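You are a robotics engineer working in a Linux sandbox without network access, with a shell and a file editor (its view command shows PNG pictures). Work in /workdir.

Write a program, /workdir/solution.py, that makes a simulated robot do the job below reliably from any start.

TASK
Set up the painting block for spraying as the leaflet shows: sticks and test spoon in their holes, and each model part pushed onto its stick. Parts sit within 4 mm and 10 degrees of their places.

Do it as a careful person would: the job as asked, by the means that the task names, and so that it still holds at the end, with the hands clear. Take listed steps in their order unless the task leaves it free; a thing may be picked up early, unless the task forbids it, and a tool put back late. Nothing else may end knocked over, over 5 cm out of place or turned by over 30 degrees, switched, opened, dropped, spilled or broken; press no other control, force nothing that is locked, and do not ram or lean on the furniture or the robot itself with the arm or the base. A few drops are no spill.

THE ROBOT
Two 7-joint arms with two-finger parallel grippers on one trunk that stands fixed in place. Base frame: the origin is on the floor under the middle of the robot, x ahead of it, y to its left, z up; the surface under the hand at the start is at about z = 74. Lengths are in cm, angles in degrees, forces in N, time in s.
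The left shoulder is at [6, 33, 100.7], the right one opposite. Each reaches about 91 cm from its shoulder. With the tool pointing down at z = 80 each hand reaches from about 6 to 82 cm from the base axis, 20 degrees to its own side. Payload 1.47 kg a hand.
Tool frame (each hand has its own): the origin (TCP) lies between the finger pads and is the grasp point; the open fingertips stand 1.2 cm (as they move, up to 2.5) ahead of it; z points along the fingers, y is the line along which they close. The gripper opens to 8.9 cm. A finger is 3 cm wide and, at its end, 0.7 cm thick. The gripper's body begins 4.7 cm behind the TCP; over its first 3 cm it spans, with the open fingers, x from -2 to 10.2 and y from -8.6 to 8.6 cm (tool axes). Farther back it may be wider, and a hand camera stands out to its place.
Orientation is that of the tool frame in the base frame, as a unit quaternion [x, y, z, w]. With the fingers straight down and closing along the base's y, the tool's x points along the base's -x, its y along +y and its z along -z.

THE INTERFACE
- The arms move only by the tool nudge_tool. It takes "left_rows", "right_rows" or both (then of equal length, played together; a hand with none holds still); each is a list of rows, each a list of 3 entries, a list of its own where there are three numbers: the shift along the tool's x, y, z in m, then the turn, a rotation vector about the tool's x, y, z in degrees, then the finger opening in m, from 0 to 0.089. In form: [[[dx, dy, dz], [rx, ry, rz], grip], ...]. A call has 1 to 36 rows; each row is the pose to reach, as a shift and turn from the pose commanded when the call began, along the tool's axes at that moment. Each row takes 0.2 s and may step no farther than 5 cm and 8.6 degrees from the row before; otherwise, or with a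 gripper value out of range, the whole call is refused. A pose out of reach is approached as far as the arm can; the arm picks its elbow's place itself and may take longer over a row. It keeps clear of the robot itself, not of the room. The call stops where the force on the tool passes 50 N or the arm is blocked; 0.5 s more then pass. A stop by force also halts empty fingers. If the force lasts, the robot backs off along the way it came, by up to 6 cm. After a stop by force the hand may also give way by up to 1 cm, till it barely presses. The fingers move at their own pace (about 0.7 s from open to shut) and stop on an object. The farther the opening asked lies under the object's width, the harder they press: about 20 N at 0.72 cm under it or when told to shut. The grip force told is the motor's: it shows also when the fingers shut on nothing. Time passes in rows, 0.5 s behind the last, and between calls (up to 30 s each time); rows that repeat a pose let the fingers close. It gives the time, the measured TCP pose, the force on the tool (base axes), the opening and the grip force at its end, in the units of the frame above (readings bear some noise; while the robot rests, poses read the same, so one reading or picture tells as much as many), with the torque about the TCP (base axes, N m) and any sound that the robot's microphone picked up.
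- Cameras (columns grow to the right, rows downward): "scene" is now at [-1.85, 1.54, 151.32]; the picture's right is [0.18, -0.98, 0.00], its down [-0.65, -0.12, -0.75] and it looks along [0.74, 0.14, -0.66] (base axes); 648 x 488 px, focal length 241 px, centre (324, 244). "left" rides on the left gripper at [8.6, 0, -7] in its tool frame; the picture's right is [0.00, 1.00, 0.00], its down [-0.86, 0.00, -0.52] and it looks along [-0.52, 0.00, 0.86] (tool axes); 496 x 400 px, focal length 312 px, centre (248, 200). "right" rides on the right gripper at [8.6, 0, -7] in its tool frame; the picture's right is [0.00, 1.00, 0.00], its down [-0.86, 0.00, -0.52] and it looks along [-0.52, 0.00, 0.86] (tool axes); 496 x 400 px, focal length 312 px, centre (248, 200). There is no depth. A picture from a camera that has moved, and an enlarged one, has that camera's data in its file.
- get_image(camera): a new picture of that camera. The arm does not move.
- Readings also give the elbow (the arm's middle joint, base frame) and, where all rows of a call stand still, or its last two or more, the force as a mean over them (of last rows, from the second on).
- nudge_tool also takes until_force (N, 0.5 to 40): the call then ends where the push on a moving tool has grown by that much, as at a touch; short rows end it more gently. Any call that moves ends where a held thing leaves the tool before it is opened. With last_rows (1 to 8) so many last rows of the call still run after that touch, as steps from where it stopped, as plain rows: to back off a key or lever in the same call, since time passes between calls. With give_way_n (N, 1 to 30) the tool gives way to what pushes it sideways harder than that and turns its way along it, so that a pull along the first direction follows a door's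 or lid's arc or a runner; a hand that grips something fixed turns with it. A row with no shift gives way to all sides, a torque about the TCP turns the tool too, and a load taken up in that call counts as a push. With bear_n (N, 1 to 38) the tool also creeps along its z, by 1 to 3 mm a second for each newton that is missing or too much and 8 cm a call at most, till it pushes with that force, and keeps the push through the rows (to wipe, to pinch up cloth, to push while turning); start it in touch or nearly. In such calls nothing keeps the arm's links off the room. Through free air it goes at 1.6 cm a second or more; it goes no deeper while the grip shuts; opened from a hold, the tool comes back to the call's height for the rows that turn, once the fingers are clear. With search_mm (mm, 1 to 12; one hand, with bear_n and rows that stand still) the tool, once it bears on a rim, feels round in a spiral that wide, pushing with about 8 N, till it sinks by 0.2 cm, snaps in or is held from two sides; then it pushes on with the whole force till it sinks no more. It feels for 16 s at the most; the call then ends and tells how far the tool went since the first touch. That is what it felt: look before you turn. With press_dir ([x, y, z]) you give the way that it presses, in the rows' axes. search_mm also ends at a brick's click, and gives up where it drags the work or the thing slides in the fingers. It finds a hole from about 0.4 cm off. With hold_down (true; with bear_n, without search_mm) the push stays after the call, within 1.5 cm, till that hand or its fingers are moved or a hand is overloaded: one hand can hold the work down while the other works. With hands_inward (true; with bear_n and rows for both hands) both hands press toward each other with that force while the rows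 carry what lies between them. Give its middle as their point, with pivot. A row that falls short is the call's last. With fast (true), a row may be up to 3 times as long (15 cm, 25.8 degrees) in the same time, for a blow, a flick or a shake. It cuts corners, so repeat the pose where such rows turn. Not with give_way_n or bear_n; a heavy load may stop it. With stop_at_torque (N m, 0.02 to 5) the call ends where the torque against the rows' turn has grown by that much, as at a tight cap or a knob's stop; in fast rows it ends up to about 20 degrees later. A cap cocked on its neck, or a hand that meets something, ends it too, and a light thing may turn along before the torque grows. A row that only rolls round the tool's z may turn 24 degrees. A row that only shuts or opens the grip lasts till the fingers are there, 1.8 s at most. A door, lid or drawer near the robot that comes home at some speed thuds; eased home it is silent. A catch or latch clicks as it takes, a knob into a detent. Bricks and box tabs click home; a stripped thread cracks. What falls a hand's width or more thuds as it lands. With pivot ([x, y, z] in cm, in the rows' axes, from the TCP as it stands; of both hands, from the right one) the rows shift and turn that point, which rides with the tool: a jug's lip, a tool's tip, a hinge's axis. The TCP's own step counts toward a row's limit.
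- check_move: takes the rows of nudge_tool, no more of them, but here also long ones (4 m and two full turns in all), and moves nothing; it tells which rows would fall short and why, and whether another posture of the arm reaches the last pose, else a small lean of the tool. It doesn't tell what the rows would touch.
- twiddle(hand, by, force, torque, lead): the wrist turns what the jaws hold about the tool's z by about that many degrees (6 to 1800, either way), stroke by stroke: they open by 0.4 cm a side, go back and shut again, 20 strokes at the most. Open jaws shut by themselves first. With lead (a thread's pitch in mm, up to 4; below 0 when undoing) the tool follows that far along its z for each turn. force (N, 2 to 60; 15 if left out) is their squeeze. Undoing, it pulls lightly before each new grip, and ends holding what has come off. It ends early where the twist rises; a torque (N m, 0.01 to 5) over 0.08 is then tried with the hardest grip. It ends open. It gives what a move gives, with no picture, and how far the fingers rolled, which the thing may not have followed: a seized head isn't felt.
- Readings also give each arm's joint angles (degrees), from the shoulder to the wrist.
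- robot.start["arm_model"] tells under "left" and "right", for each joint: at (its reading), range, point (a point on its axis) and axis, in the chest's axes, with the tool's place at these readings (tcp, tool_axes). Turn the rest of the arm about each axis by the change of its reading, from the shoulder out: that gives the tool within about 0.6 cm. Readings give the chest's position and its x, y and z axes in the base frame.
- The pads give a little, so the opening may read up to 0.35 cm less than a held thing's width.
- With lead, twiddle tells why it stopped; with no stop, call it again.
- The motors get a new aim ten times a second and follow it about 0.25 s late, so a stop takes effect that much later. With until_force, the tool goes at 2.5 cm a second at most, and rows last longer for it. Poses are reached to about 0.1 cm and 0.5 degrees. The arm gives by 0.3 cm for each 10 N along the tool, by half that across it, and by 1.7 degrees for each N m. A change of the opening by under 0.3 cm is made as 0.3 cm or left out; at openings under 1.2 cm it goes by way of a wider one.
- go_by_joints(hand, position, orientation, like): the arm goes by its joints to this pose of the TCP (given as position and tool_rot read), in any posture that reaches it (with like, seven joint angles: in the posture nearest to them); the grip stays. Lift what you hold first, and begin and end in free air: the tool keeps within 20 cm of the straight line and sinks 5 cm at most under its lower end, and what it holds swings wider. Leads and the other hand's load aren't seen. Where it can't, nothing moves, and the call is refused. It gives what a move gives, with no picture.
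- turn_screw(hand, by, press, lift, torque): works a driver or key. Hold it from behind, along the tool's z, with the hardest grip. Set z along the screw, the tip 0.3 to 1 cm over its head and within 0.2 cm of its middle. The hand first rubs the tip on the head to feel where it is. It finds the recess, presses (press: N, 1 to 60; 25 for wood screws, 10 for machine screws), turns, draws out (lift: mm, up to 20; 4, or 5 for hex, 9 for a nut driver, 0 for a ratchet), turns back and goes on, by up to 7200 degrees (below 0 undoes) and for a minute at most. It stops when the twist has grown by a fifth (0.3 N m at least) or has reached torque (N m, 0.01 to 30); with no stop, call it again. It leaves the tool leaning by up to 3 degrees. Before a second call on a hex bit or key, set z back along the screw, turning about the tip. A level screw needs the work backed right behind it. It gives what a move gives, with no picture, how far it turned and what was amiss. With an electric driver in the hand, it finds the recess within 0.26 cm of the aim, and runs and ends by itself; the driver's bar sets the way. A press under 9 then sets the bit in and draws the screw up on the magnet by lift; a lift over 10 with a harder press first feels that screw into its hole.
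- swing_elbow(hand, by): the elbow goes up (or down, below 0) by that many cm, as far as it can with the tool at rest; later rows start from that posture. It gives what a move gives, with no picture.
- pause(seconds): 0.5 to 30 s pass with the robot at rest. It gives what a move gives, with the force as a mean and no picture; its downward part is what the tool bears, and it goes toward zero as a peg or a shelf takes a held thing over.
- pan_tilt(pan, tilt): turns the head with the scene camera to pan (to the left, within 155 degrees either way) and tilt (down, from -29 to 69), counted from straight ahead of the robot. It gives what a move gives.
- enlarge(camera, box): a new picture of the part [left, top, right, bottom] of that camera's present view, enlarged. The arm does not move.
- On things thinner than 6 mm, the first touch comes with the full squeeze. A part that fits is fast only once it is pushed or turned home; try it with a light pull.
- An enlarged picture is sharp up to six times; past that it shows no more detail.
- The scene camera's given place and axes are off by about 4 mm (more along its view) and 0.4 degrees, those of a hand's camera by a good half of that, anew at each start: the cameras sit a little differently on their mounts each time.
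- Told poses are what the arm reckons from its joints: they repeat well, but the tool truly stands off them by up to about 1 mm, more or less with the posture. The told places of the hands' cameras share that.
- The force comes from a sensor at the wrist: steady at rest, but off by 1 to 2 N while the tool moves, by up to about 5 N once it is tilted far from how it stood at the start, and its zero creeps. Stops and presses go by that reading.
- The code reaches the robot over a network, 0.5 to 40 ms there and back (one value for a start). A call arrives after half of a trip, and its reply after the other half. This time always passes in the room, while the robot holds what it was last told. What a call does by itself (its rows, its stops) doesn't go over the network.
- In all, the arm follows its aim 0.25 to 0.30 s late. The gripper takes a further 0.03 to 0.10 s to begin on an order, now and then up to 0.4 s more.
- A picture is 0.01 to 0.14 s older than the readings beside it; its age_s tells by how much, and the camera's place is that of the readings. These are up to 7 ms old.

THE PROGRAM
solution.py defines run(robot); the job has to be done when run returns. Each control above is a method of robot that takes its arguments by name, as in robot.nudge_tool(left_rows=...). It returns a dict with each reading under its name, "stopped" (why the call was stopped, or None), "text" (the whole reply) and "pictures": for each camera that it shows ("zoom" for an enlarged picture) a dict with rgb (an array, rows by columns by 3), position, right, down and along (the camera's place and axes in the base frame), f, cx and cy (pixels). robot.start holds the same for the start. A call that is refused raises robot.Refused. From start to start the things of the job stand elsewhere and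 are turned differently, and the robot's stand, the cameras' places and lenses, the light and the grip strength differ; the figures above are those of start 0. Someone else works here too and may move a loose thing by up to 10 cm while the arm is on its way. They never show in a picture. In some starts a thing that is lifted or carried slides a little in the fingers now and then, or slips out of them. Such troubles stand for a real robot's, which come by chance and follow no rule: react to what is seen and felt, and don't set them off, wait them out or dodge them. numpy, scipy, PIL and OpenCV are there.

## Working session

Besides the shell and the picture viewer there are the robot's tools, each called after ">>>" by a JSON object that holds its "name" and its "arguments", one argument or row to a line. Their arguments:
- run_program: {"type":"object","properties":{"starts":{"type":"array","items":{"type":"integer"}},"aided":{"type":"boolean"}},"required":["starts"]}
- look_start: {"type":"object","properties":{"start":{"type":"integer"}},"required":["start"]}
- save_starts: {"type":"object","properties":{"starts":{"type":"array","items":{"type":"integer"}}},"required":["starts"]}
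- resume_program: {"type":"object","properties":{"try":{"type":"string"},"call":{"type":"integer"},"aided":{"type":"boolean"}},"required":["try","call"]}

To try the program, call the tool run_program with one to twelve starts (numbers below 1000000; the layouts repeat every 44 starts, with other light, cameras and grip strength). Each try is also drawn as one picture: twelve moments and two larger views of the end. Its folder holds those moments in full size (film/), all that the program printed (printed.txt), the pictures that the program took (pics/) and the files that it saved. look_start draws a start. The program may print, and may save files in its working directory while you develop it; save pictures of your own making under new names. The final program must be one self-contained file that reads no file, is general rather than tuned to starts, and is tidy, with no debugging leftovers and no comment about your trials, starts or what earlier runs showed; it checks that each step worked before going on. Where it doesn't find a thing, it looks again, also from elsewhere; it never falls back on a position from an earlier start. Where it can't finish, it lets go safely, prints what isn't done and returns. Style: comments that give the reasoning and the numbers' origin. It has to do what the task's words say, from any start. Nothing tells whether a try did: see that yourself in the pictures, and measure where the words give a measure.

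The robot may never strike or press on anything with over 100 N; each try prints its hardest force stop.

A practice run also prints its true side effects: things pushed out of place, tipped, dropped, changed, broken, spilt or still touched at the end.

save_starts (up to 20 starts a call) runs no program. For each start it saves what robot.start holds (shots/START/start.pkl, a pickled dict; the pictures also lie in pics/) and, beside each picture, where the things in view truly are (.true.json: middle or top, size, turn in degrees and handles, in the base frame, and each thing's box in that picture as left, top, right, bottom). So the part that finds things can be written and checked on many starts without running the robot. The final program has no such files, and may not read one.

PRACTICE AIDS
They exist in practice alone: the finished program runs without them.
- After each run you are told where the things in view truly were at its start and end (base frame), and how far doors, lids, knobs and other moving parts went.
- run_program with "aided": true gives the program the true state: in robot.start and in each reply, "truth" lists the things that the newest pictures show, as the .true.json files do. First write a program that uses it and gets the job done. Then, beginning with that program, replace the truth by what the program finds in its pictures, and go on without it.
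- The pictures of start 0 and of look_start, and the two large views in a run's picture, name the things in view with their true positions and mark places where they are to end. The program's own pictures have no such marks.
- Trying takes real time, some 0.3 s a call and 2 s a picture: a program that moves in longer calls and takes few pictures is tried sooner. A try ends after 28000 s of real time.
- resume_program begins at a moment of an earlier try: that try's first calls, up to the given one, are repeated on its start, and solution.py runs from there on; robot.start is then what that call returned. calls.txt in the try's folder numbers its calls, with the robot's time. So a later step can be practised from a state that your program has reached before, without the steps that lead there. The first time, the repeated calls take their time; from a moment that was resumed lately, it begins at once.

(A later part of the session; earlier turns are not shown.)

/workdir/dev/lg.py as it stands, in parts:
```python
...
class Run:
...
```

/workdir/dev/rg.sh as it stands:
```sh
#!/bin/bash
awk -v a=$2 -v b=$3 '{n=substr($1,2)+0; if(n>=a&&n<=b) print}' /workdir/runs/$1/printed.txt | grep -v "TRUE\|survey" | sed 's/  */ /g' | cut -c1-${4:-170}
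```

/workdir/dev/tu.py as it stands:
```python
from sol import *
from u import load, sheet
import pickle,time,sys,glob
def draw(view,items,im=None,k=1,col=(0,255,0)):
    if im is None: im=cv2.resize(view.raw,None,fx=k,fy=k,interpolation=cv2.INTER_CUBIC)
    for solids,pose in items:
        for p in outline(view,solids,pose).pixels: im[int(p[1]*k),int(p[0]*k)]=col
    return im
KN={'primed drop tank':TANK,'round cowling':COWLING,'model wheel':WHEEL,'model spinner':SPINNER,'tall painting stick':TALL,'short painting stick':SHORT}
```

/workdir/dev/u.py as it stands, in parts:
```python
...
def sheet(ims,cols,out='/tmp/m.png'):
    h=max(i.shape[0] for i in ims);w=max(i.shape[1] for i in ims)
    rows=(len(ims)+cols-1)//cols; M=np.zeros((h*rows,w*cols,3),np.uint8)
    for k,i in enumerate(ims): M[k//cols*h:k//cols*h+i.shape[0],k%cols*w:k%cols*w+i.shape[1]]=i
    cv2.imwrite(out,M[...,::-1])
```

```bash
cd /workdir/dev; cat wrap.py; grep -h "TRUE" /workdir/runs/024_start11/printed.txt | head -3 | cut -c1-400; grep -l "spoon" /workdir/shots/*/pics/*.true.json | head
```

```text
# ======================= development wrapper
import pickle as _pk, time as _tm, traceback as _tb
np.set_printoptions(precision=2, suppress=True, linewidth=220)
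_S = dict(n=0, pic=0, truth=[], t=0, log=[], view=None, all={})
_NAMES = {'tall stick': 'tall', 'short stick': 'short', 'test spoon': 'spoon', 'drop tank': 'tank', 'cowling': 'cowling', 'wheel': 'wheel', 'spinner': 'spinner'}
_print = print; _T0 = _tm.time(); _CAP = 3900
def print(*a): _print('[%d %.0fs]' % (_S['n'], _S['t']), *a)
class _Spy:
    def __init__(s, r): s.r = r; s.start = r.start; s.Refused = r.Refused
    def __getattr__(s, name):
        def call(**kw):
            _S['n'] += 1
            if _tm.time() - _T0 > _CAP: raise RuntimeError('time cap')
            try: r = getattr(s.r, name)(**kw)
            except s.r.Refused as e:
                print('REFUSED', name, e); raise
            if name in ('get_image', 'enlarge'): _S['pic'] += 1; _S['truth'] = r.get('truth') or []
            else:
                ex = [l for l in r['text'].split('\n') if l and not l.startswith(('left_', 'right_', 'time_s', 'chest', 'head pan', 'left joints', 'right joints'))]
                h = 'left' if 'left_rows' in kw or kw.get('hand') == 'left' else 'right'
                _S['log'].append(dict(tag='move', n=_S['n'], name=name, h=h, kw=kw, r={k: v for k, v in r.items() if k.startswith(h) or k in ('stopped', 'time_s')}, ex=ex))
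                ex = [l for l in ex if 'changed by as much' not in l]
                if ex: print('   >>', name, ' | '.join(ex)[:300], 'F', r.get(h + '_force'), 'w', r.get(h + '_gripper_width'))
            _S['t'] = r.get('time_s', _S['t'])
            return r
        return call
_take = take_picture
def take_picture(*a, **k):
    v = _take(*a, **k); v.index = _S['pic'] - 1; _S['view'] = v
    _S['log'].append(dict(tag='pic', n=_S['n'], view=_dump(v), truth=_S['truth'])); return v
_mv = View.moved
def _moved(self, change):
    v = _mv(self, change); v.index = self.index; return v
View.moved = _moved
def _dump(v): return dict(index=v.index, pose=v.pose, f=v.f, centre=v.centre, hiding=[([s.points for s in S], p) for S, p in v.hiding])
def _true(kind, pose):
    c = apply(pose, {'cowling': 1.15, 'wheel': .75, 'drop tank': 1.1}.get(kind.name, kind.height / 2) * Z); ts = [t for t in _S['truth'] if _NAMES[kind.name] in t['name']]
    if not ts: return ''
    t = min(ts, key=lambda t: length(c - t['centre']))
    return 'err %s tilt %.1f/%s%s' % (c - t['centre'], lean_of(pose), t['tilt'], '' if not kind.keyed else ' yaw %.1f' % wrap(yaw_of(pose) - t['yaw']))
_fit = fit
def fit(views, solids, pose, spread, frame=None, prior=None, reach=.3):
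    out = _fit(views, solids, pose, spread, frame, prior, reach)
    who = _tb.extract_stack(limit=2)[0].name
    if who not in ('find_loose', 'best_fit', 'find_fallen', '<listcomp>') and hasattr(views[0], 'index'):
        _S['sc'] = score(views[0], solids, out)
        _S['log'].append(dict(tag='fit', who=who, n=_S['n'], views=[_dump(v) for v in views], solids=[(s.points, s.tone) for s in solids], pose=pose, spread=spread, frame=frame, prior=prior, reach=reach, out=out, truth=_S['truth']))
    return out
_bf = best_fit
def best_fit(views, solids, prior, spread, frame, starts):
    out = _bf(views, solids, prior, spread, frame, starts)
    _S['sc'] = score(views[0], solids, out)
    _S['log'].append(dict(tag='fit', who=_tb.extract_stack(limit=2)[0].name, n=_S['n'], views=[_dump(v) for v in views], solids=[(s.points, s.tone) for s in solids], pose=prior, spread=spread, frame=frame, prior=prior, starts=starts, out=out, truth=_S['truth']))
    return out
_ff = find_fallen
def find_fallen(views, kind, point):
    out = _ff(views, kind, point)
    print('EXAMINE', kind.name, point, '->', apply(out, kind.solids[0].middle), 'up', out[2, :3], ['%.2f' % score(v, kind.solids, out) for v in views], _true(kind, out))
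    _S['log'].append(dict(tag='fit', who='fallen', kind=kind.name, point=point, n=_S['n'], views=[_dump(v) for v in views], solids=[(s.points, s.tone) for s in kind.solids], pose=out, out=out, truth=_S['truth']))
    return out
def _after(cls, name, say):
    f = getattr(cls, name)
    def g(self, *a, **k):
        old = {arm: arm.grip for arm in getattr(self, 'arms', [])}
        r = f(self, *a, **k); _S['old'] = old; say(self, r, *a); return r
    setattr(cls, name, g)
def _before(cls, name, say):
    f = getattr(cls, name)
    def g(self, *a, **k):
        say(self, *a); return f(self, *a, **k)
    setattr(cls, name, g)
def _blk(j):
    ts = [t for t in _S['truth'] if t['name'] == 'painting block']
    return 'block %s %.2f' % (origin(j.block.pose), yaw_of(j.block.pose)) + (' true %s %s' % (ts[0]['centre'][:2], ts[0]['yaw']) if ts else '')
_after(Bench, 'calibrate', lambda j, r, arm: print('mount', arm.side, origin(arm.mount), rotvec(arm.mount), _blk(j)))
def _state(j):
    _S['log'].append(dict(tag='state', n=_S['n'], mat=j.mat, leaflet=j.leaflet, head=j.head_mount, fixtures=[f.pose for f in j.fixtures], mounts=[a.mount for a in j.arms], parked=[a.parked for a in j.arms],
        things=[(t.kind.name, t.pose, j.slots.index(j.slot_of(t)) if j.slot_of(t) else None) for t in j.things]))
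def _sv(j, r, *a):
    _S['job'] = j; _state(j)
    print('survey', [(t.kind.name[:5], *np.round(origin(t.pose)[:2], 1).tolist(), round(lean_of(t.pose))) for t in j.loose()])
    print('TRUE', [(t['name'].split()[-1][:5], *t['centre'], t['tilt']) for t in _S['truth'] if t['centre'][2] < 78 or t['tilt'] > 8])
_after(Bench, 'survey', _sv)
_after(Bench, 'prepare', _sv)
def _ms(j, r, views, th, *a):
    s = j.slot_of(th)
    print('  locate' if len(views) == 1 else '  inspect', th.kind.name, r, '%.2f' % _S['sc'], _true(th.kind, th.pose),
          *(('off', th.middle() - Thing(th.kind, s.ideal()).middle(), '%.1f' % wrap(yaw_of(th.pose) - yaw_of(s.ideal())) if th.kind.keyed else '', 'miss %.2f' % s.miss()) if s and s.fixture is j.block else ()))
_after(Bench, 'measure', _ms)
def _sg(j, r, arm, *a):
    k = arm.load.kind; d = arm.grip @ inverse(_S['old'][arm]); print('  grip %.2f' % _S['sc'], 'w', arm.width, 'd', apply(arm.grip, arm.hold.point) - apply(_S['old'][arm], arm.hold.point), rotvec(d), _true(k, arm.pose @ arm.grip))
_after(Bench, 'check_grip', _sg)
_after(Bench, 'check_fixture', lambda j, r, arm, f: print('  fixture %.2f' % _S['sc'], _blk(j) if f is j.block else ('stand %s %.2f' % (origin(f.pose), yaw_of(f.pose)))))
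_after(Bench, 'check_hole', lambda j, r, arm, slot: print('  hole %.2f' % _S['sc'], origin(slot.fixture.pose)))
def _pick(j, plan):
    _state(j)
    goal = plan.place @ inverse(plan.pick) @ plan.thing.pose; slot = j.slot_at(plan.thing.kind, goal)
    print('PICK', plan.thing.kind.name, origin(plan.thing.pose), 'lean %.0f' % lean_of(plan.thing.pose), plan.arm.side, 'cost %.1f tilt %.0f w %.1f' % (plan.cost, np.degrees(np.arcsin(-plan.pick[2, 0])), plan.hold.width), '->', (slot.fixture.name, str(slot)) if slot else ('TABLE', origin(goal), round(lean_of(goal))), 'cpu %.0f' % _tm.process_time())
_before(Job, 'grasp', _pick)
_before(Job, 'drag', lambda j, p: (_state(j), print('DRAG', p.thing.kind.name, p.thing.bulk(), 'by', origin(p.place) - origin(p.pick), p.arm.side, 'tip', apply(p.pick, TIP * Z) - p.thing.bulk(), 'x', p.pick[:3, 0])))
_before(Bench, 'seek', lambda j: [print('SEEK', k.name) for k in KINDS if j.missing(k)])
_line = Arm.line
def _ln(self, target, pace=ROW_SHIFT, until_force=None):
    r = _line(self, target, pace, until_force)
    if until_force and (r or self.load): print('  touch', r, 'left', origin(self.pose) - origin(target), 'F', self.force, 'load z %.2f' % (self.pose @ self.grip)[2, 3] if self.load else '')
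    return r
Arm.line = _ln
_run = run
def run(robot):
    t = _tm.time(); c = _tm.process_time()
    try: _run(_Spy(robot))
    except Exception: _print(_tb.format_exc())
    _pk.dump(_S['log'], open('log.pkl', 'wb'))
    _print(' ' * 5000 + '\n' + 'real %.0f cpu %.0f calls %d pics %d' % (_tm.time() - t, _tm.process_time() - c, _S['n'], _S['pic']))
[30 66s] TRUE [('block', 73.2, 17.8, 75.8, 0), ('wheel', 54.9, 24.1, 74.7, 0), ('spinn', 84.9, -7.4, 75.4, 0), ('wheel', 73.0, -4.0, 74.7, 0), ('spinn', 73.7, -10.3, 75.4, 0), ('tank', 83.2, 0.1, 75.1, 0), ('cowli', 61.8, -15.7, 75.1, 0), ('tank', 56.5, -7.0, 75.1, 0)]
[340 550s] TRUE [('block', 73.2, 17.8, 75.8, 0), ('wheel', 54.9, 24.1, 74.7, 0), ('spinn', 84.9, -7.4, 75.4, 0), ('wheel', 73.0, -4.0, 74.7, 0), ('spinn', 73.7, -10.3, 75.4, 0)]
```

```bash
cd /workdir/dev; grep -A22 'PICK test spoon' ../runs/024_start7/printed.txt | grep -v TRUE | sed 's/  */ /g' | cut -c1-150 | head -24; ./rg.sh 024_start1 296 345 | cut -c1-200
```

```text
[284 468s] PICK test spoon [39.11 42.22 74.6 ] lean 0 left cost 2.5 tilt 0 w 0.6 -> ('block', 'test spoon 1') cpu 118
[288 481s] fixture 0.76 stand [39.08 42.15 74.03] -92.58
[289 481s] locate test spoon True 0.61 
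[292 484s] locate test spoon True 0.65 
[298 495s] fixture 0.81 block [53.8 20.97 74. ] -89.97 true [53.8, 21.0] -90.0
[299 495s] grip 0.57 w 0.68 d [ 0.62 -0.05 0.02] [ 0.07 -3.8 -1.52] 
[302 499s] hole 0.86 [53.85 20.98 74. ]
[303 499s] grip 0.62 w 0.68 d [ 0.21 -0.01 0.04] [-0. 2. -0.03] 
[305 504s] touch True left [0.03 0.02 3.51] F [-0.2 -0.5 0.7] load z 77.52
[309 508s] fixture 0.82 block [53.81 20.96 74.01] -90.01 true [53.8, 21.0] -90.0
[310 508s] grip 0.55 w 0.65 d [-0.04 0. -0. ] [ 0.18 0.02 -1.04] 
[313 512s] hole 0.88 [53.86 20.99 74.01]
[314 512s] grip 0.46 w 0.65 d [-0.11 -0.02 -0.01] [-0.34 -2.46 -1.82] 
[316 519s] touch True left [ 0.04 -0.03 2.23] F [ 0. -1.2 -0.3] load z 76.24
[320 523s] fixture 0.85 block [53.82 20.98 74. ] -90.08 true [53.8, 21.0] -90.0
[321 523s] grip 0.40 w 0.65 d [ 0.2 -0.04 0.03] [-0.11 3.04 0.2 ] 
[324 526s] hole 0.85 [53.84 20.97 74. ]
[325 526s] grip 0.48 w 0.65 d [0.14 0.01 0.02] [-0.39 -0.68 0.52] 
[326 530s] Trouble: the left arm fell short of its aim.
[329 535s] fixture 0.81 stand [39.07 42.19 74.02] -92.57
[330 535s] grip 0.57 w 0.65 d [ 0.17 -0.02 0.04] [ 0.08 -1.76 0.25] 
[333 540s] hole 0.88 [39.17 42.16 74.02]
[334 540s] grip 0.40 w 0.65 d [ 0.12 -0.01 0.03] [-0.02 -0.9 0.1 ] 
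--
[296 496s] locate short stick True 0.76 err [-0.05 0. 0.1 ] tilt 2.0/2
[299 499s] locate short stick True 0.77 err [-0.03 -0.01 0.1 ] tilt 2.0/2
[304 506s] >> nudge_tool heard: thud, thud | stopped in row 7 (left hand): the held thing left the tool; the commanded pose is now the measured one F [-0.5, -0.1, -0.4] w
[304 508s] Trouble: the short stick has left the fingers.
[308 512s] locate wheel True 0.75 err [-0.06 -0. -0.05] tilt 0.0/0
[308 512s] locate wheel True 0.83 err [0. 0.03 0.05] tilt 0.0/0
[308 512s] locate spinner True 0.74 err [-0.06 0.07 -0. ] tilt 0.0/0
[308 512s] locate spinner True 0.72 err [-0.06 0. 0. ] tilt 0.0/0
[308 512s] locate drop tank True 0.70 err [-0.15 0.11 -0. ] tilt 0.0/0 yaw 1.2
[308 512s] SEEK short stick
[321 543s] EXAMINE short stick [49.02 26.76 74.65] -> [49.04 26.79 74.62] up [-1. 0. 0.01] ['0.81', '0.78', '0.78'] err [-0.11 0.01 -0.09] tilt 89.6/90
[321 543s] DRAG drop tank [ 80.85 -13.01 75.06] by [-5.2 3. 0. ] right tip [ 0.89 -1.02 1.56] x [ 0.94 -0. 0.34]
[325 582s] locate drop tank True 0.75 err [ 0.03 -0.04 -0. ] tilt 0.0/0 yaw -0.1
[328 584s] locate drop tank True 0.68 err [ 0.05 -0.01 -0.01] tilt 0.0/0 yaw 0.1
[329 589s] touch True left [ 0.02 -0.03 0.27] F [ 0.2 -0.1 0.6] 
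[340 610s] EXAMINE drop tank [ 78.43 -11.64 74.99] -> [ 81.07 -13.04 74.91] up [ 0. -0. 1.] ['0.74', '0.73', '0.68'] err [-0.02 -0.03 -0.15] tilt 0.0/0 yaw -0.2
[340 610s] PICK short stick [53.83 26.99 74.62] lean 90 right cost 17.1 tilt -42 w 0.6 -> ('stand', 'tall stick 1') cpu 207
[342 634s] locate short stick True 0.86 err [-0.14 -0.07 -0.06] tilt 89.6/90
[345 636s] locate short stick True 0.85 err [-0.12 -0.05 -0.08] tilt 89.6/90
```

```bash
cd /workdir/dev; ./rg.sh 024_start7 334 400 | cut -c1-170 | head -40; OMP_NUM_THREADS=1 python3 lg.py 024_start7 292 299 303 310 314 321 325 330; grep "PICK\|DRAG" ../runs/024_start1/printed.txt | sed 's/  */ /g' | cut -c1-150 | head -20
```

```text
[334 540s] grip 0.40 w 0.65 d [ 0.12 -0.01 0.03] [-0.02 -0.9 0.1 ] 
[336 543s] touch True left [0.27 0.12 4.05] F [-0.8 -0.2 2.2] load z 77.87
[340 548s] fixture 0.79 stand [39.06 42.18 74.02] -92.65
[341 548s] grip 0.58 w 0.65 d [-0.08 0. -0.01] [-0.62 -1.78 0.1 ] 
[344 551s] hole 0.90 [39.19 42.12 74.02]
[345 551s] grip 0.51 w 0.65 d [-0.14 0. -0.04] [0.07 1.34 0.18] 
[347 558s] touch True left [ 0.05 -0.02 1.38] F [-0.5 -0.4 -0.3] load z 75.20
[348 559s] touch False left [-0.03 0. 0.02] F [-0.6 -0.1 -0.1] load z 75.22
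[349 561s] touch True left [ 0.03 -0.06 1.12] F [ 0.2 -0.8 -0.1] load z 74.94
[354 566s] locate test spoon True 0.44 
[357 572s] locate wheel True 0.83 err [-0.04 0.01 0.05] tilt 0.0/0
[357 572s] locate wheel True 0.81 err [0.01 0.08 0.05] tilt 0.0/0
[357 572s] locate spinner True 0.76 err [-0.06 0.02 -0. ] tilt 0.0/0
[357 572s] locate spinner True 0.71 err [ 0.07 0.01 -0. ] tilt 0.0/0
[357 572s] PICK test spoon [43.2 42.15 74.62] lean 3 left cost 2.0 tilt -3 w 0.6 -> ('block', 'test spoon 1') cpu 143
[359 579s] fixture 0.77 stand [39.05 42.33 74. ] -92.09
[360 579s] locate test spoon True 0.63 
[363 583s] locate test spoon True 0.63 
[370 595s] fixture 0.85 block [53.84 21.04 74.01] -90.04 true [53.8, 21.0] -90.0
[371 595s] grip 0.68 w 0.65 d [0.02 0.01 0.01] [ 0.12 0.22 -0.36] 
[374 599s] hole 0.87 [53.78 21.07 74.01]
[375 599s] grip 0.63 w 0.65 d [-0.04 -0.01 -0. ] [0.31 0.44 2.62] 
[377 608s] touch True left [ 0.01 -0.02 0.69] F [-0.8 -0.4 1.2] load z 74.70
[378 609s] touch False left [ 0.01 -0.03 0. ] F [-0.9 -0.5 0.7] load z 74.70
[383 614s] locate test spoon True 0.69 off [0.06 0.03 0. ] 0.6 miss 0.17
[383 614s] PICK short stick [39.2 46.52 74.6 ] lean 0 left cost 2.1 tilt -10 w 0.6 -> ('block', 'short stick 1') cpu 181
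[385 647s] fixture 0.84 stand [38.98 42.31 74.03] -92.14
[386 647s] locate short stick True 0.69 err [ 0.03 -0.06 0.08] tilt 2.1/3
[389 650s] locate short stick True 0.74 err [ 0.01 -0.04 0.07] tilt 2.3/3
[396 663s] fixture 0.75 block [53.8 21. 74.02] -90.13 true [53.8, 21.0] -90.0
[397 663s] grip 0.72 w 0.6 d [ 0.02 -0.01 0.01] [ 0.06 0.94 -0.04] err [ 0.1 -0.04 -0.06] tilt 1.2/1
[400 667s] hole 0.00 [53.8 21. 74.02]
[29 63s] PICK tall stick [53.18 41.87 74.6 ] lean 0 left cost 0.7 tilt -10 w 0.6 -> ('block', 'tall stick 1') cpu 41
[55 130s] PICK tall stick [53.87 37.75 74.61] lean 0 left cost 0.2 tilt 0 w 0.6 -> ('block', 'tall stick 2') cpu 48
[80 170s] PICK tall stick [54.52 33.64 74.61] lean 0 left cost 0.0 tilt 0 w 0.6 -> ('block', 'tall stick 3') cpu 56
[105 204s] PICK tall stick [50.27 32.99 74.59] lean 0 left cost 0.2 tilt 0 w 0.6 -> ('block', 'tall stick 4') cpu 62
[130 239s] PICK drop tank [ 71.59 -12.22 74. ] lean 0 left cost 1.9 tilt -26 w 2.3 -> ('block', 'drop tank 1') cpu 68
[166 288s] PICK cowling [54.7 -8.75 74. ] lean 0 left cost 0.0 tilt -0 w 3.8 -> ('block', 'cowling 1') cpu 80
[191 323s] PICK cowling [70.49 -4.18 74. ] lean 0 left cost 0.4 tilt -15 w 3.8 -> ('block', 'cowling 2') cpu 95
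[216 365s] PICK test spoon [49.6 37.11 74.63] lean 0 left cost 1.4 tilt 0 w 0.6 -> ('block', 'test spoon 1') cpu 101
[241 401s] PICK short stick [46.01 32.33 74.62] lean 0 left cost 1.5 tilt 5 w 0.6 -> ('block', 'short stick 1') cpu 119
[267 453s] PICK short stick [45.37 36.47 74.61] lean 0 left cost 0.4 tilt -10 w 0.6 -> ('block', 'short stick 2') cpu 127
[293 492s] PICK short stick [44.78 40.66 74.63] lean 0 left cost 0.2 tilt 5 w 0.6 -> ('block', 'short stick 3') cpu 133
[321 543s] DRAG drop tank [ 80.85 -13.01 75.06] by [-5.2 3. 0. ] right tip [ 0.89 -1.02 1.56] x [ 0.94 -0. 0.34]
[340 610s] PICK short stick [53.83 26.99 74.62] lean 90 right cost 17.1 tilt -42 w 0.6 -> ('stand', 'tall stick 1') cpu 207
[376 682s] DRAG drop tank [ 81.07 -13.04 75.06] by [-5.2 3. 0. ] right tip [ 0.87 -1.01 1.56] x [ 0.94 -0. 0.34]
[394 728s] DRAG drop tank [ 81.17 -13.02 75.06] by [-5.2 3. 0. ] right tip [ 0.87 -1.01 1.56] x [ 0.94 -0. 0.34]
[413 786s] DRAG drop tank [ 81.3 -12.78 75.06] by [-6.06 3.5 0. ] right tip [ 0.86 -1.01 1.56] x [ 0.94 -0. 0.34]
[432 850s] DRAG drop tank [ 81.33 -12.77 75.06] by [-6.06 3.5 0. ] right tip [ 0.85 -1.01 1.56] x [ 0.94 -0. 0.34]
[451 911s] DRAG drop tank [ 81.43 -12.73 75.06] by [-6.06 3.5 0. ] right tip [ 0.86 -1.01 1.56] x [ 0.94 -0. 0.34]
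[470 976s] DRAG drop tank [ 81.46 -12.63 75.06] by [-6.06 3.5 0. ] right tip [ 0.86 -1.01 1.56] x [ 0.94 -0. 0.34]
[489 1042s] PICK short stick [48.65 41.05 74.64] lean 0 left cost 0.7 tilt -10 w 0.6 -> ('block', 'short stick 3') cpu 390
```

View /tmp/m.png

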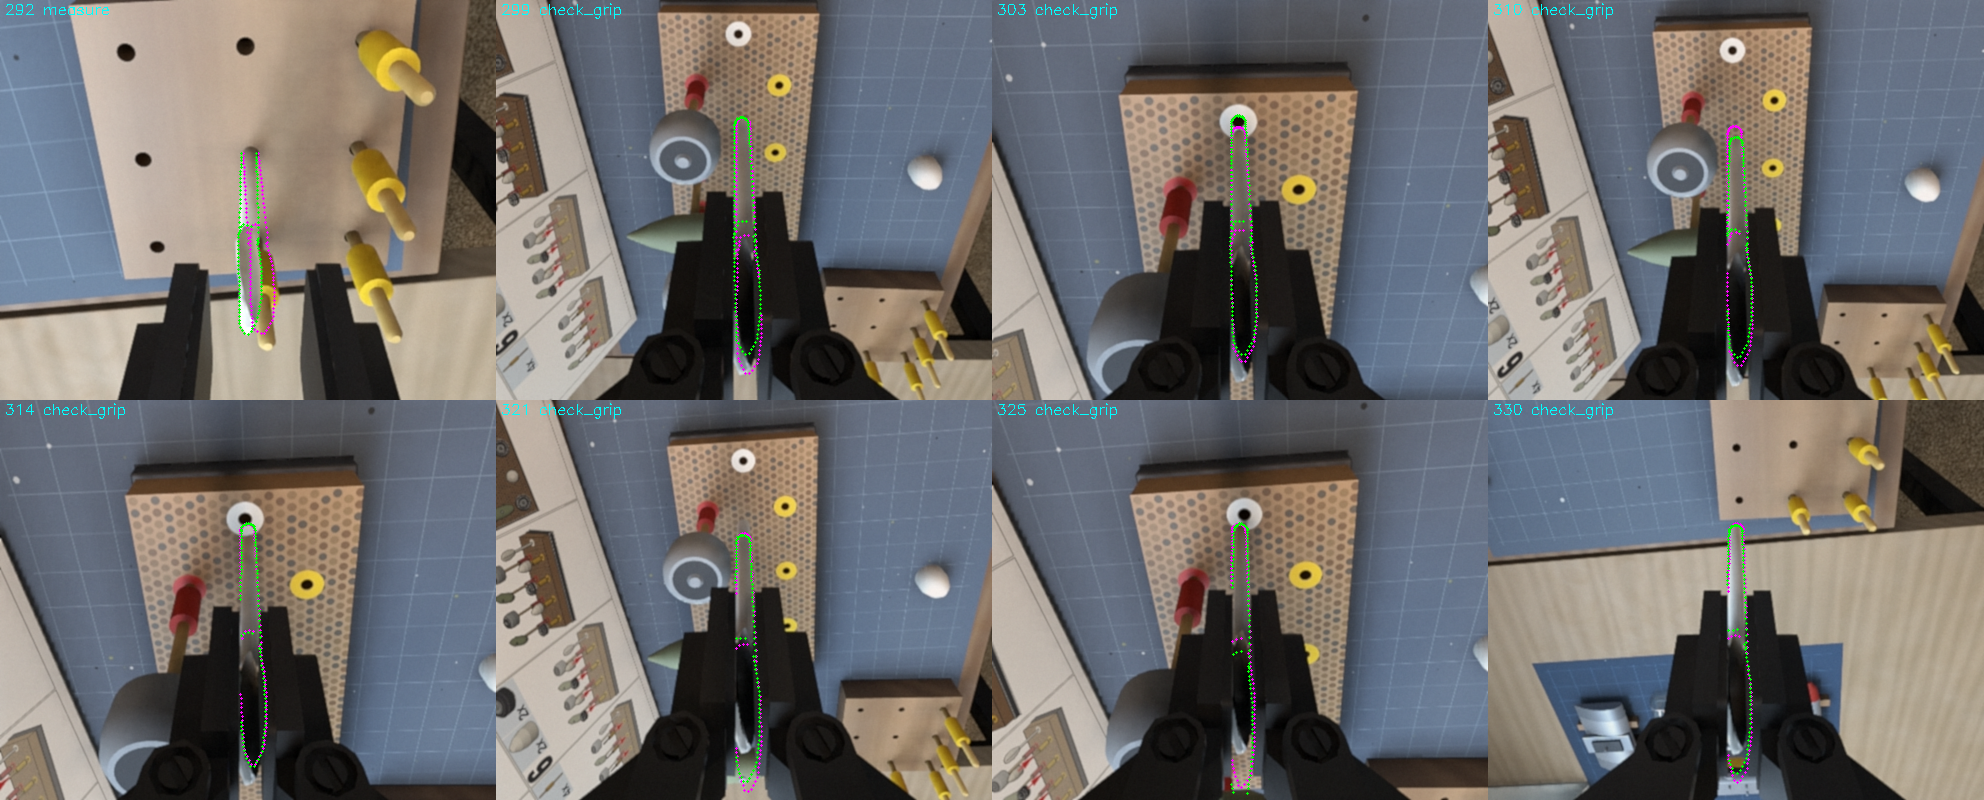

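```bash
cd /workdir/dev; OMP_NUM_THREADS=1 python3 lg.py 024_start1 325 328 340 683 684 686 687; cat src/40_room.py; sed -n '/^# The stand holds/,$p' src/10_shapes.py; grep "PICK drop tank" ../runs/01[78]_start1/printed.txt | sed 's/  */ /g' | cut -c1-190
```

```text
# ------------------------------------------------------------ room for a hand
# A hand comes and goes from above, so an obstacle is a column from the table up to its top.

def columns(bodies):
    """Columns round the (solids, pose): middle, direction, half length and width, corner radius, top."""
    rows = []
    for solids, pose in bodies:
        for solid in solids:
            points = apply(pose, solid.points)
            rounded, top = len(points) > 8, points[:, 2].max()
            for depth, lower in ((.5, 0), (99, .4)) if rounded else ((99, 0),):  # round things taper upward
                middle, size, angle = cv2.minAreaRect(points[points[:, 2] > top - depth, :2].astype(np.float32))
                radius = rounded * min(size) / 2
                rows.append((*middle, np.radians(angle), size[0] / 2 - radius, size[1] / 2 - radius,
                             radius, top - lower))
    return rows


def beside(points, column):
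    """The level distance of points from a column."""
    x, y, angle, half_a, half_b, radius, _ = column
    dx, dy = points[..., 0] - x, points[..., 1] - y
    a = np.abs(dx * np.cos(angle) + dy * np.sin(angle)) - half_a
    b = np.abs(dy * np.cos(angle) - dx * np.sin(angle)) - half_b
    return np.sqrt(np.maximum(a, 0) ** 2 + np.maximum(b, 0) ** 2) - radius


def surroundings(points, obstacles, level):
    """For points on a level: the gap to the nearest column that rises above it, and the room for
    a hand, to which tall columns count as nearer. More room than 6.5 is of no use."""
    obstacles = np.array([column for column in obstacles if column[6] > level + .5])
    gaps = beside(points[..., None, :], obstacles.T)
    return gaps.min(-1), np.minimum((gaps - np.minimum(obstacles[:, 6] - level, 14) / 4).min(-1), 6.5)


def clearance(points, radii, obstacles, enough=2.0):
    """For each set of balls (sets by balls by 3), the least gap to the obstacles."""
    gaps, obstacles = np.full(len(points), enough), np.reshape(obstacles, (-1, 7))
    for first in range(0, len(radii), 50):  # a few neighbouring balls come near few columns
        some, radius = points[:, first:first + 50], radii[first:first + 50]
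        low, high = some.min(1), some.max(1)
        reach = enough + radius.max()
        near = beside((low + high)[:, None] / 2, obstacles.T) < length((high - low)[:, None, :2]) / 2 + reach
        near &= low[:, 2:] < obstacles[:, 6] + reach
        for index in np.flatnonzero(near.any(0)):
            sets, column = near[:, index], obstacles[index]
            aside, over = np.maximum(beside(some[sets], column), 0), np.maximum(some[sets, :, 2] - column[6], 0)
            gaps[sets] = np.minimum(gaps[sets], (np.sqrt(aside ** 2 + over ** 2) - radius).min(1))
    return gaps


@functools.lru_cache
def hand_solids(opening):
    return [box(*sides) for sides in finger_boxes(opening)]


@functools.lru_cache
def hand_balls(opening):
    """Balls over the hand's surface in the tool frame. Its bulk gets a margin, its fingers none."""
    points, radii = [], []
    for boxes, spacing, radius in ((finger_boxes(opening), .8, 0), (BODY_BOXES, 1.5, .3)):
        for sides in boxes:
            lines = [np.linspace(a, b, int(np.ceil((b - a) / spacing)) + 1) for a, b in sides]
            grid = np.array(list(itertools.product(*lines)))
            grid = grid[np.any((grid == grid.min(0)) | (grid == grid.max(0)), axis=1)]
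            points.append(grid)
            radii.append(np.full(len(grid), float(radius)))
    return np.concatenate(points), np.concatenate(radii)


def spread_over(poses, points):
    """The points of a frame for each of many poses of it."""
    return points @ poses[:, :3, :3].transpose(0, 2, 1) + origin(poses)[:, None]


def leaflet_steps(pose):
    """A leaflet as a flight of steps, so that a hand may reach in before its slope."""
    return [box((x, x + 1), (-21, 21), (0, (x + 1) * np.sqrt(3))) for x in range(15)], pose


def neighbouring_work(mat):
    """The paint rack kit on the right of the mat: bottles, the rack's base and steps, its leaflet."""
    kit = [box((-16, -2), (-70, -36.2), (0, 5.2)), box((-15.5, -2.5), (-70, -36.7), (0, 7.7)),
           box((-.3, 18.3), (-70, -35.7), (0, 1.2))]
    kit += [box((x, x + 3), (-70, -37.3), (0, 6.8 + .45 * x)) for x in range(0, 18, 3)]
    return [(kit, shift(mat)), leaflet_steps(shift(mat + [19, -63, 0]))]
# The stand holds the sticks and the spoon in 3 x 3 holes.
STAND_TOP, STAND_HOLE_DEPTH, PITCH = 2.6, 2.0, 4.2
STAND_HOLES = ([(TALL, (PITCH * i, PITCH * j)) for i, j in ((1, 0), (1, 1), (0, 1), (-1, 1))]
               + [(SHORT, (PITCH * i, PITCH * j)) for i, j in ((1, -1), (0, -1), (-1, -1), (-1, 0))]
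               + [(SPOON, (0, 0))])
STAND = [box((-6, 6), (-6, 6), (0, STAND_TOP - .02)),
         box((-6, 6), (-6, 6), (STAND_TOP - .02, STAND_TOP))]
STAND += [mark for _, at in STAND_HOLES for mark in hole_marks(at, STAND_TOP)]

# The leaflet is an A3 card that leans back by 30 degrees; origin at the middle of its foot.
LEAFLET = [Solid(apply(turn(Y, 30), box((0, .1), (-21, 21), (0, 29.7)).points), 'white')]


# The hand, in the tool frame. Its camera's place is that of the robot's description.
WIDE = 8.88
HAND_CAMERA = np.array([[0, -.8557, -.5175, 8.6], [1, 0, 0, 0], [0, -.5175, .8557, -7], [0, 0, 0, 1]])
DOWN = np.diag([-1.0, 1, -1, 1])
PAD_HALF, PAD_CORNER, PAD_THICK, TIP, PALM = 1.6, .4, .7, 2.5, -4.7


def fingertip(opening):
    """How far the fingertips stand ahead of the TCP: they swing back as they open."""
    return np.interp(opening, (2.5, 5, WIDE), (TIP, 2.4, 1.2))


def finger_boxes(opening):
    """(xs, ys, zs) of the pad, its backing, the knuckle and the links of both fingers."""
    tip, half = fingertip(opening), opening / 2
    pieces = [(PAD_HALF, (half, half + PAD_THICK), (tip - 3.75, tip)),
              (.85, (half + PAD_THICK, half + 1.2), (tip - 3.75, tip - 1)),
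              (1.4, (half + .3, half + 1.7), (tip - 5.4, tip - 3.6)),
              (.8, (half + .3, half + 3.4), (tip - 6.0, tip - 4.8)),
              (.8, (half + .3, min(half + 5, 8.6)), (-8, tip - 6.0))]
    return [((-x, x), sorted(side * y for y in ys), zs) for x, ys, zs in pieces for side in (1, -1)]


BODY_BOXES = [((-2, 2.7), (-5.1, 5.1), (-8, PALM)), ((-3.5, 3.7), (-5.1, 5.1), (-15, -8)),
              ((-5.5, -3), (-1.7, 1.7), (-11.6, -8)), ((3.5, 8), (-1.2, 1.2), (-12, -8.5)),
              ((7.3, 10.8), (-1.3, 1.3), (-9.6, -6.3))]


def open_fingertips():
    """The exact ends of the wide open fingers: a plate with round corners under a smaller rubber
    pad. Masks cover where they join the rest of the hand."""
    layers = ((0, .12, .27), (.2, 0, .37), (.69, 0, .37))  # depth, inset, corner radius
    solids = []
    for side in (1, -1):
        points = [(end * (1.58 - inset - r + r * np.cos(a)), side * (WIDE / 2 + depth), z)
                  for depth, inset, r in layers for end in (1, -1) for a in np.radians([0, 30, 60, 90])
                  for z in (-2.4, 1.2 - inset - r + r * np.sin(a))]
        solids += [Solid(points, 'dark'),
                   box((-1.7, 1.7), (4.4 * side, 5.3 * side), (-2.6, -1.6), 'mask'),
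                   box((-1.7, 1.7), (4.6 * side, 5.3 * side), (-2.6, -.3), 'mask')]
    return solids
../runs/017_start1/printed.txt:[124 224s] PICK drop tank [ 71.56 -12.19 74. ] left cost 1.8 tilt -26 w 2.3 -> ('block', 'drop tank 1') cpu 58
../runs/017_start1/printed.txt:[170 293s] PICK drop tank [ 80.84 -12.97 74. ] right cost 21.4 tilt -15 w 2.3 -> ('block', 'drop tank 2') cpu 141
../runs/018_start1/printed.txt:[129 260s] PICK drop tank [ 71.53 -12.26 74. ] lean 0 left cost 1.9 tilt -26 w 2.3 -> ('block', 'drop tank 1') cpu 92
../runs/018_start1/printed.txt:[179 344s] PICK drop tank [ 80.78 -13.01 74. ] lean 0 right cost 18.9 tilt -15 w 2.3 -> ('block', 'drop tank 2') cpu 125
```

View /tmp/m.png

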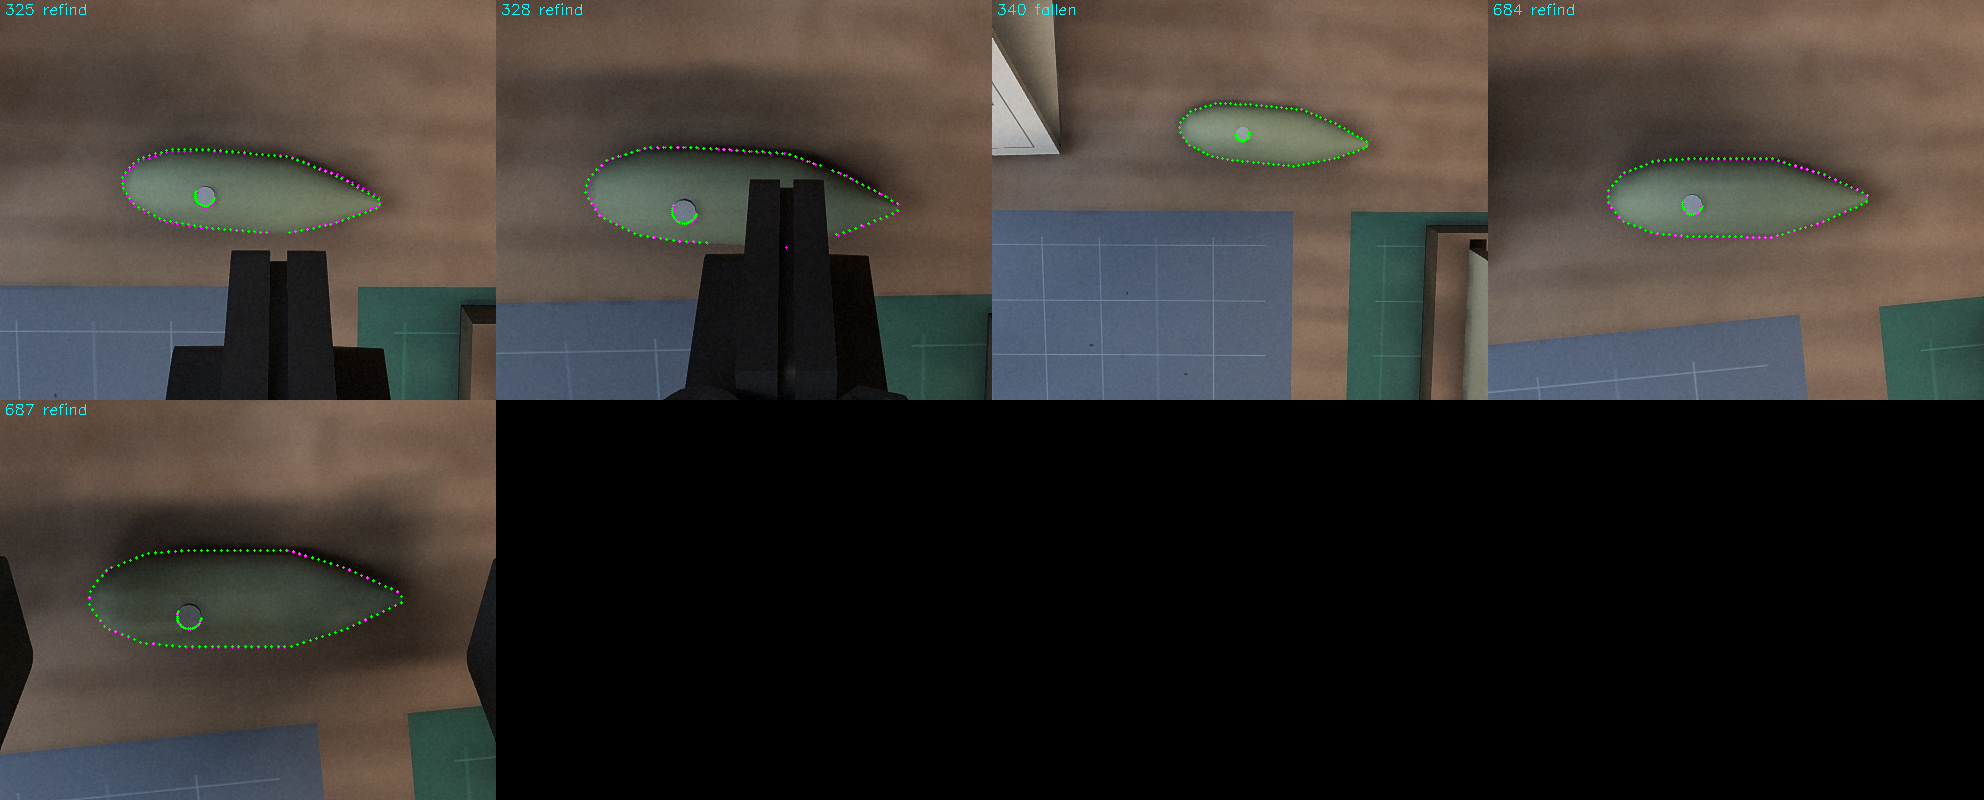

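```bash
cd /workdir/dev; cat t13.py | head -50; cat tu.py | head -40; ls ../runs/024_start11/pics | sed -n 1,6p; cat > /tmp/a.py <<'E'
import sys; sys.path.insert(0,'/workdir/dev')
from lg import *
r=Run('024_start11')
ims=[]
for e in r.log:
    if e['tag']=='pic' and 327<=e['n']<=349:
        im=cv2.imread(r.pics[e['view']['index']])[...,::-1].copy(); im=cv2.resize(im,(648,488)); cv2.putText(im,str(e['n']),(4,14),0,.5,(0,255,255),1); ims.append(im)
sheet(ims,3)
E
OMP_NUM_THREADS=1 python3 /tmp/a.py
```

```text
from t7 import *
from lg import Run
_runs={}
KB={k.name:k for k in KINDS}
def from_state(name,n,cls=None):
    r=_runs.setdefault(name,None) or Run(name); _runs[name]=r; s=int(name.split('start')[1]); e=[e for e in r.log if e['tag']=='state' and e['n']<=n][-1]
    R_=R(); R_.start=pickle.load(open(f'../shots/{s%44}/start.pkl','rb')); j=(cls or Dry)(R_); j.out=[]
    j.mat,j.leaflet,j.head_mount=e['mat'],e['leaflet'],e['head']
    for f,p in zip(j.fixtures,e['fixtures']): f.pose=p
    for sl in j.slots: sl.thing=None
    j.things=[]
    for k,p,i in e['things']:
        t=Thing(KB[k],p); j.things.append(t)
        if i is not None: j.slots[i].thing=t
    for a,p in zip(j.arms,e['parked']): a.parked=p
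    return j,r
if __name__=='__main__':
    j,r=from_state('018_start1',420)
    t=[t for t in j.loose() if not stands(t.pose)][0]
    print(t.pose, t.kind.lowest(t.pose))
    for h in t.kind.holds:
        for c,g in grips(t,h): print('%.1f'%c, lean_of(t.pose@inverse(g)@DOWN), 'tilt in thing', lean_of(inverse(g)@DOWN), origin(g))
    print(j.free_spots(t))
from sol import *
from u import load, sheet
import pickle,time,sys,glob
def draw(view,items,im=None,k=1,col=(0,255,0)):
    if im is None: im=cv2.resize(view.raw,None,fx=k,fy=k,interpolation=cv2.INTER_CUBIC)
    for solids,pose in items:
        for p in outline(view,solids,pose).pixels: im[int(p[1]*k),int(p[0]*k)]=col
    return im
KN={'primed drop tank':TANK,'round cowling':COWLING,'model wheel':WHEEL,'model spinner':SPINNER,'tall painting stick':TALL,'short painting stick':SHORT}
000_left.json
000_left.png
000_right.json
000_right.png
000_scene.json
000_scene.png
```

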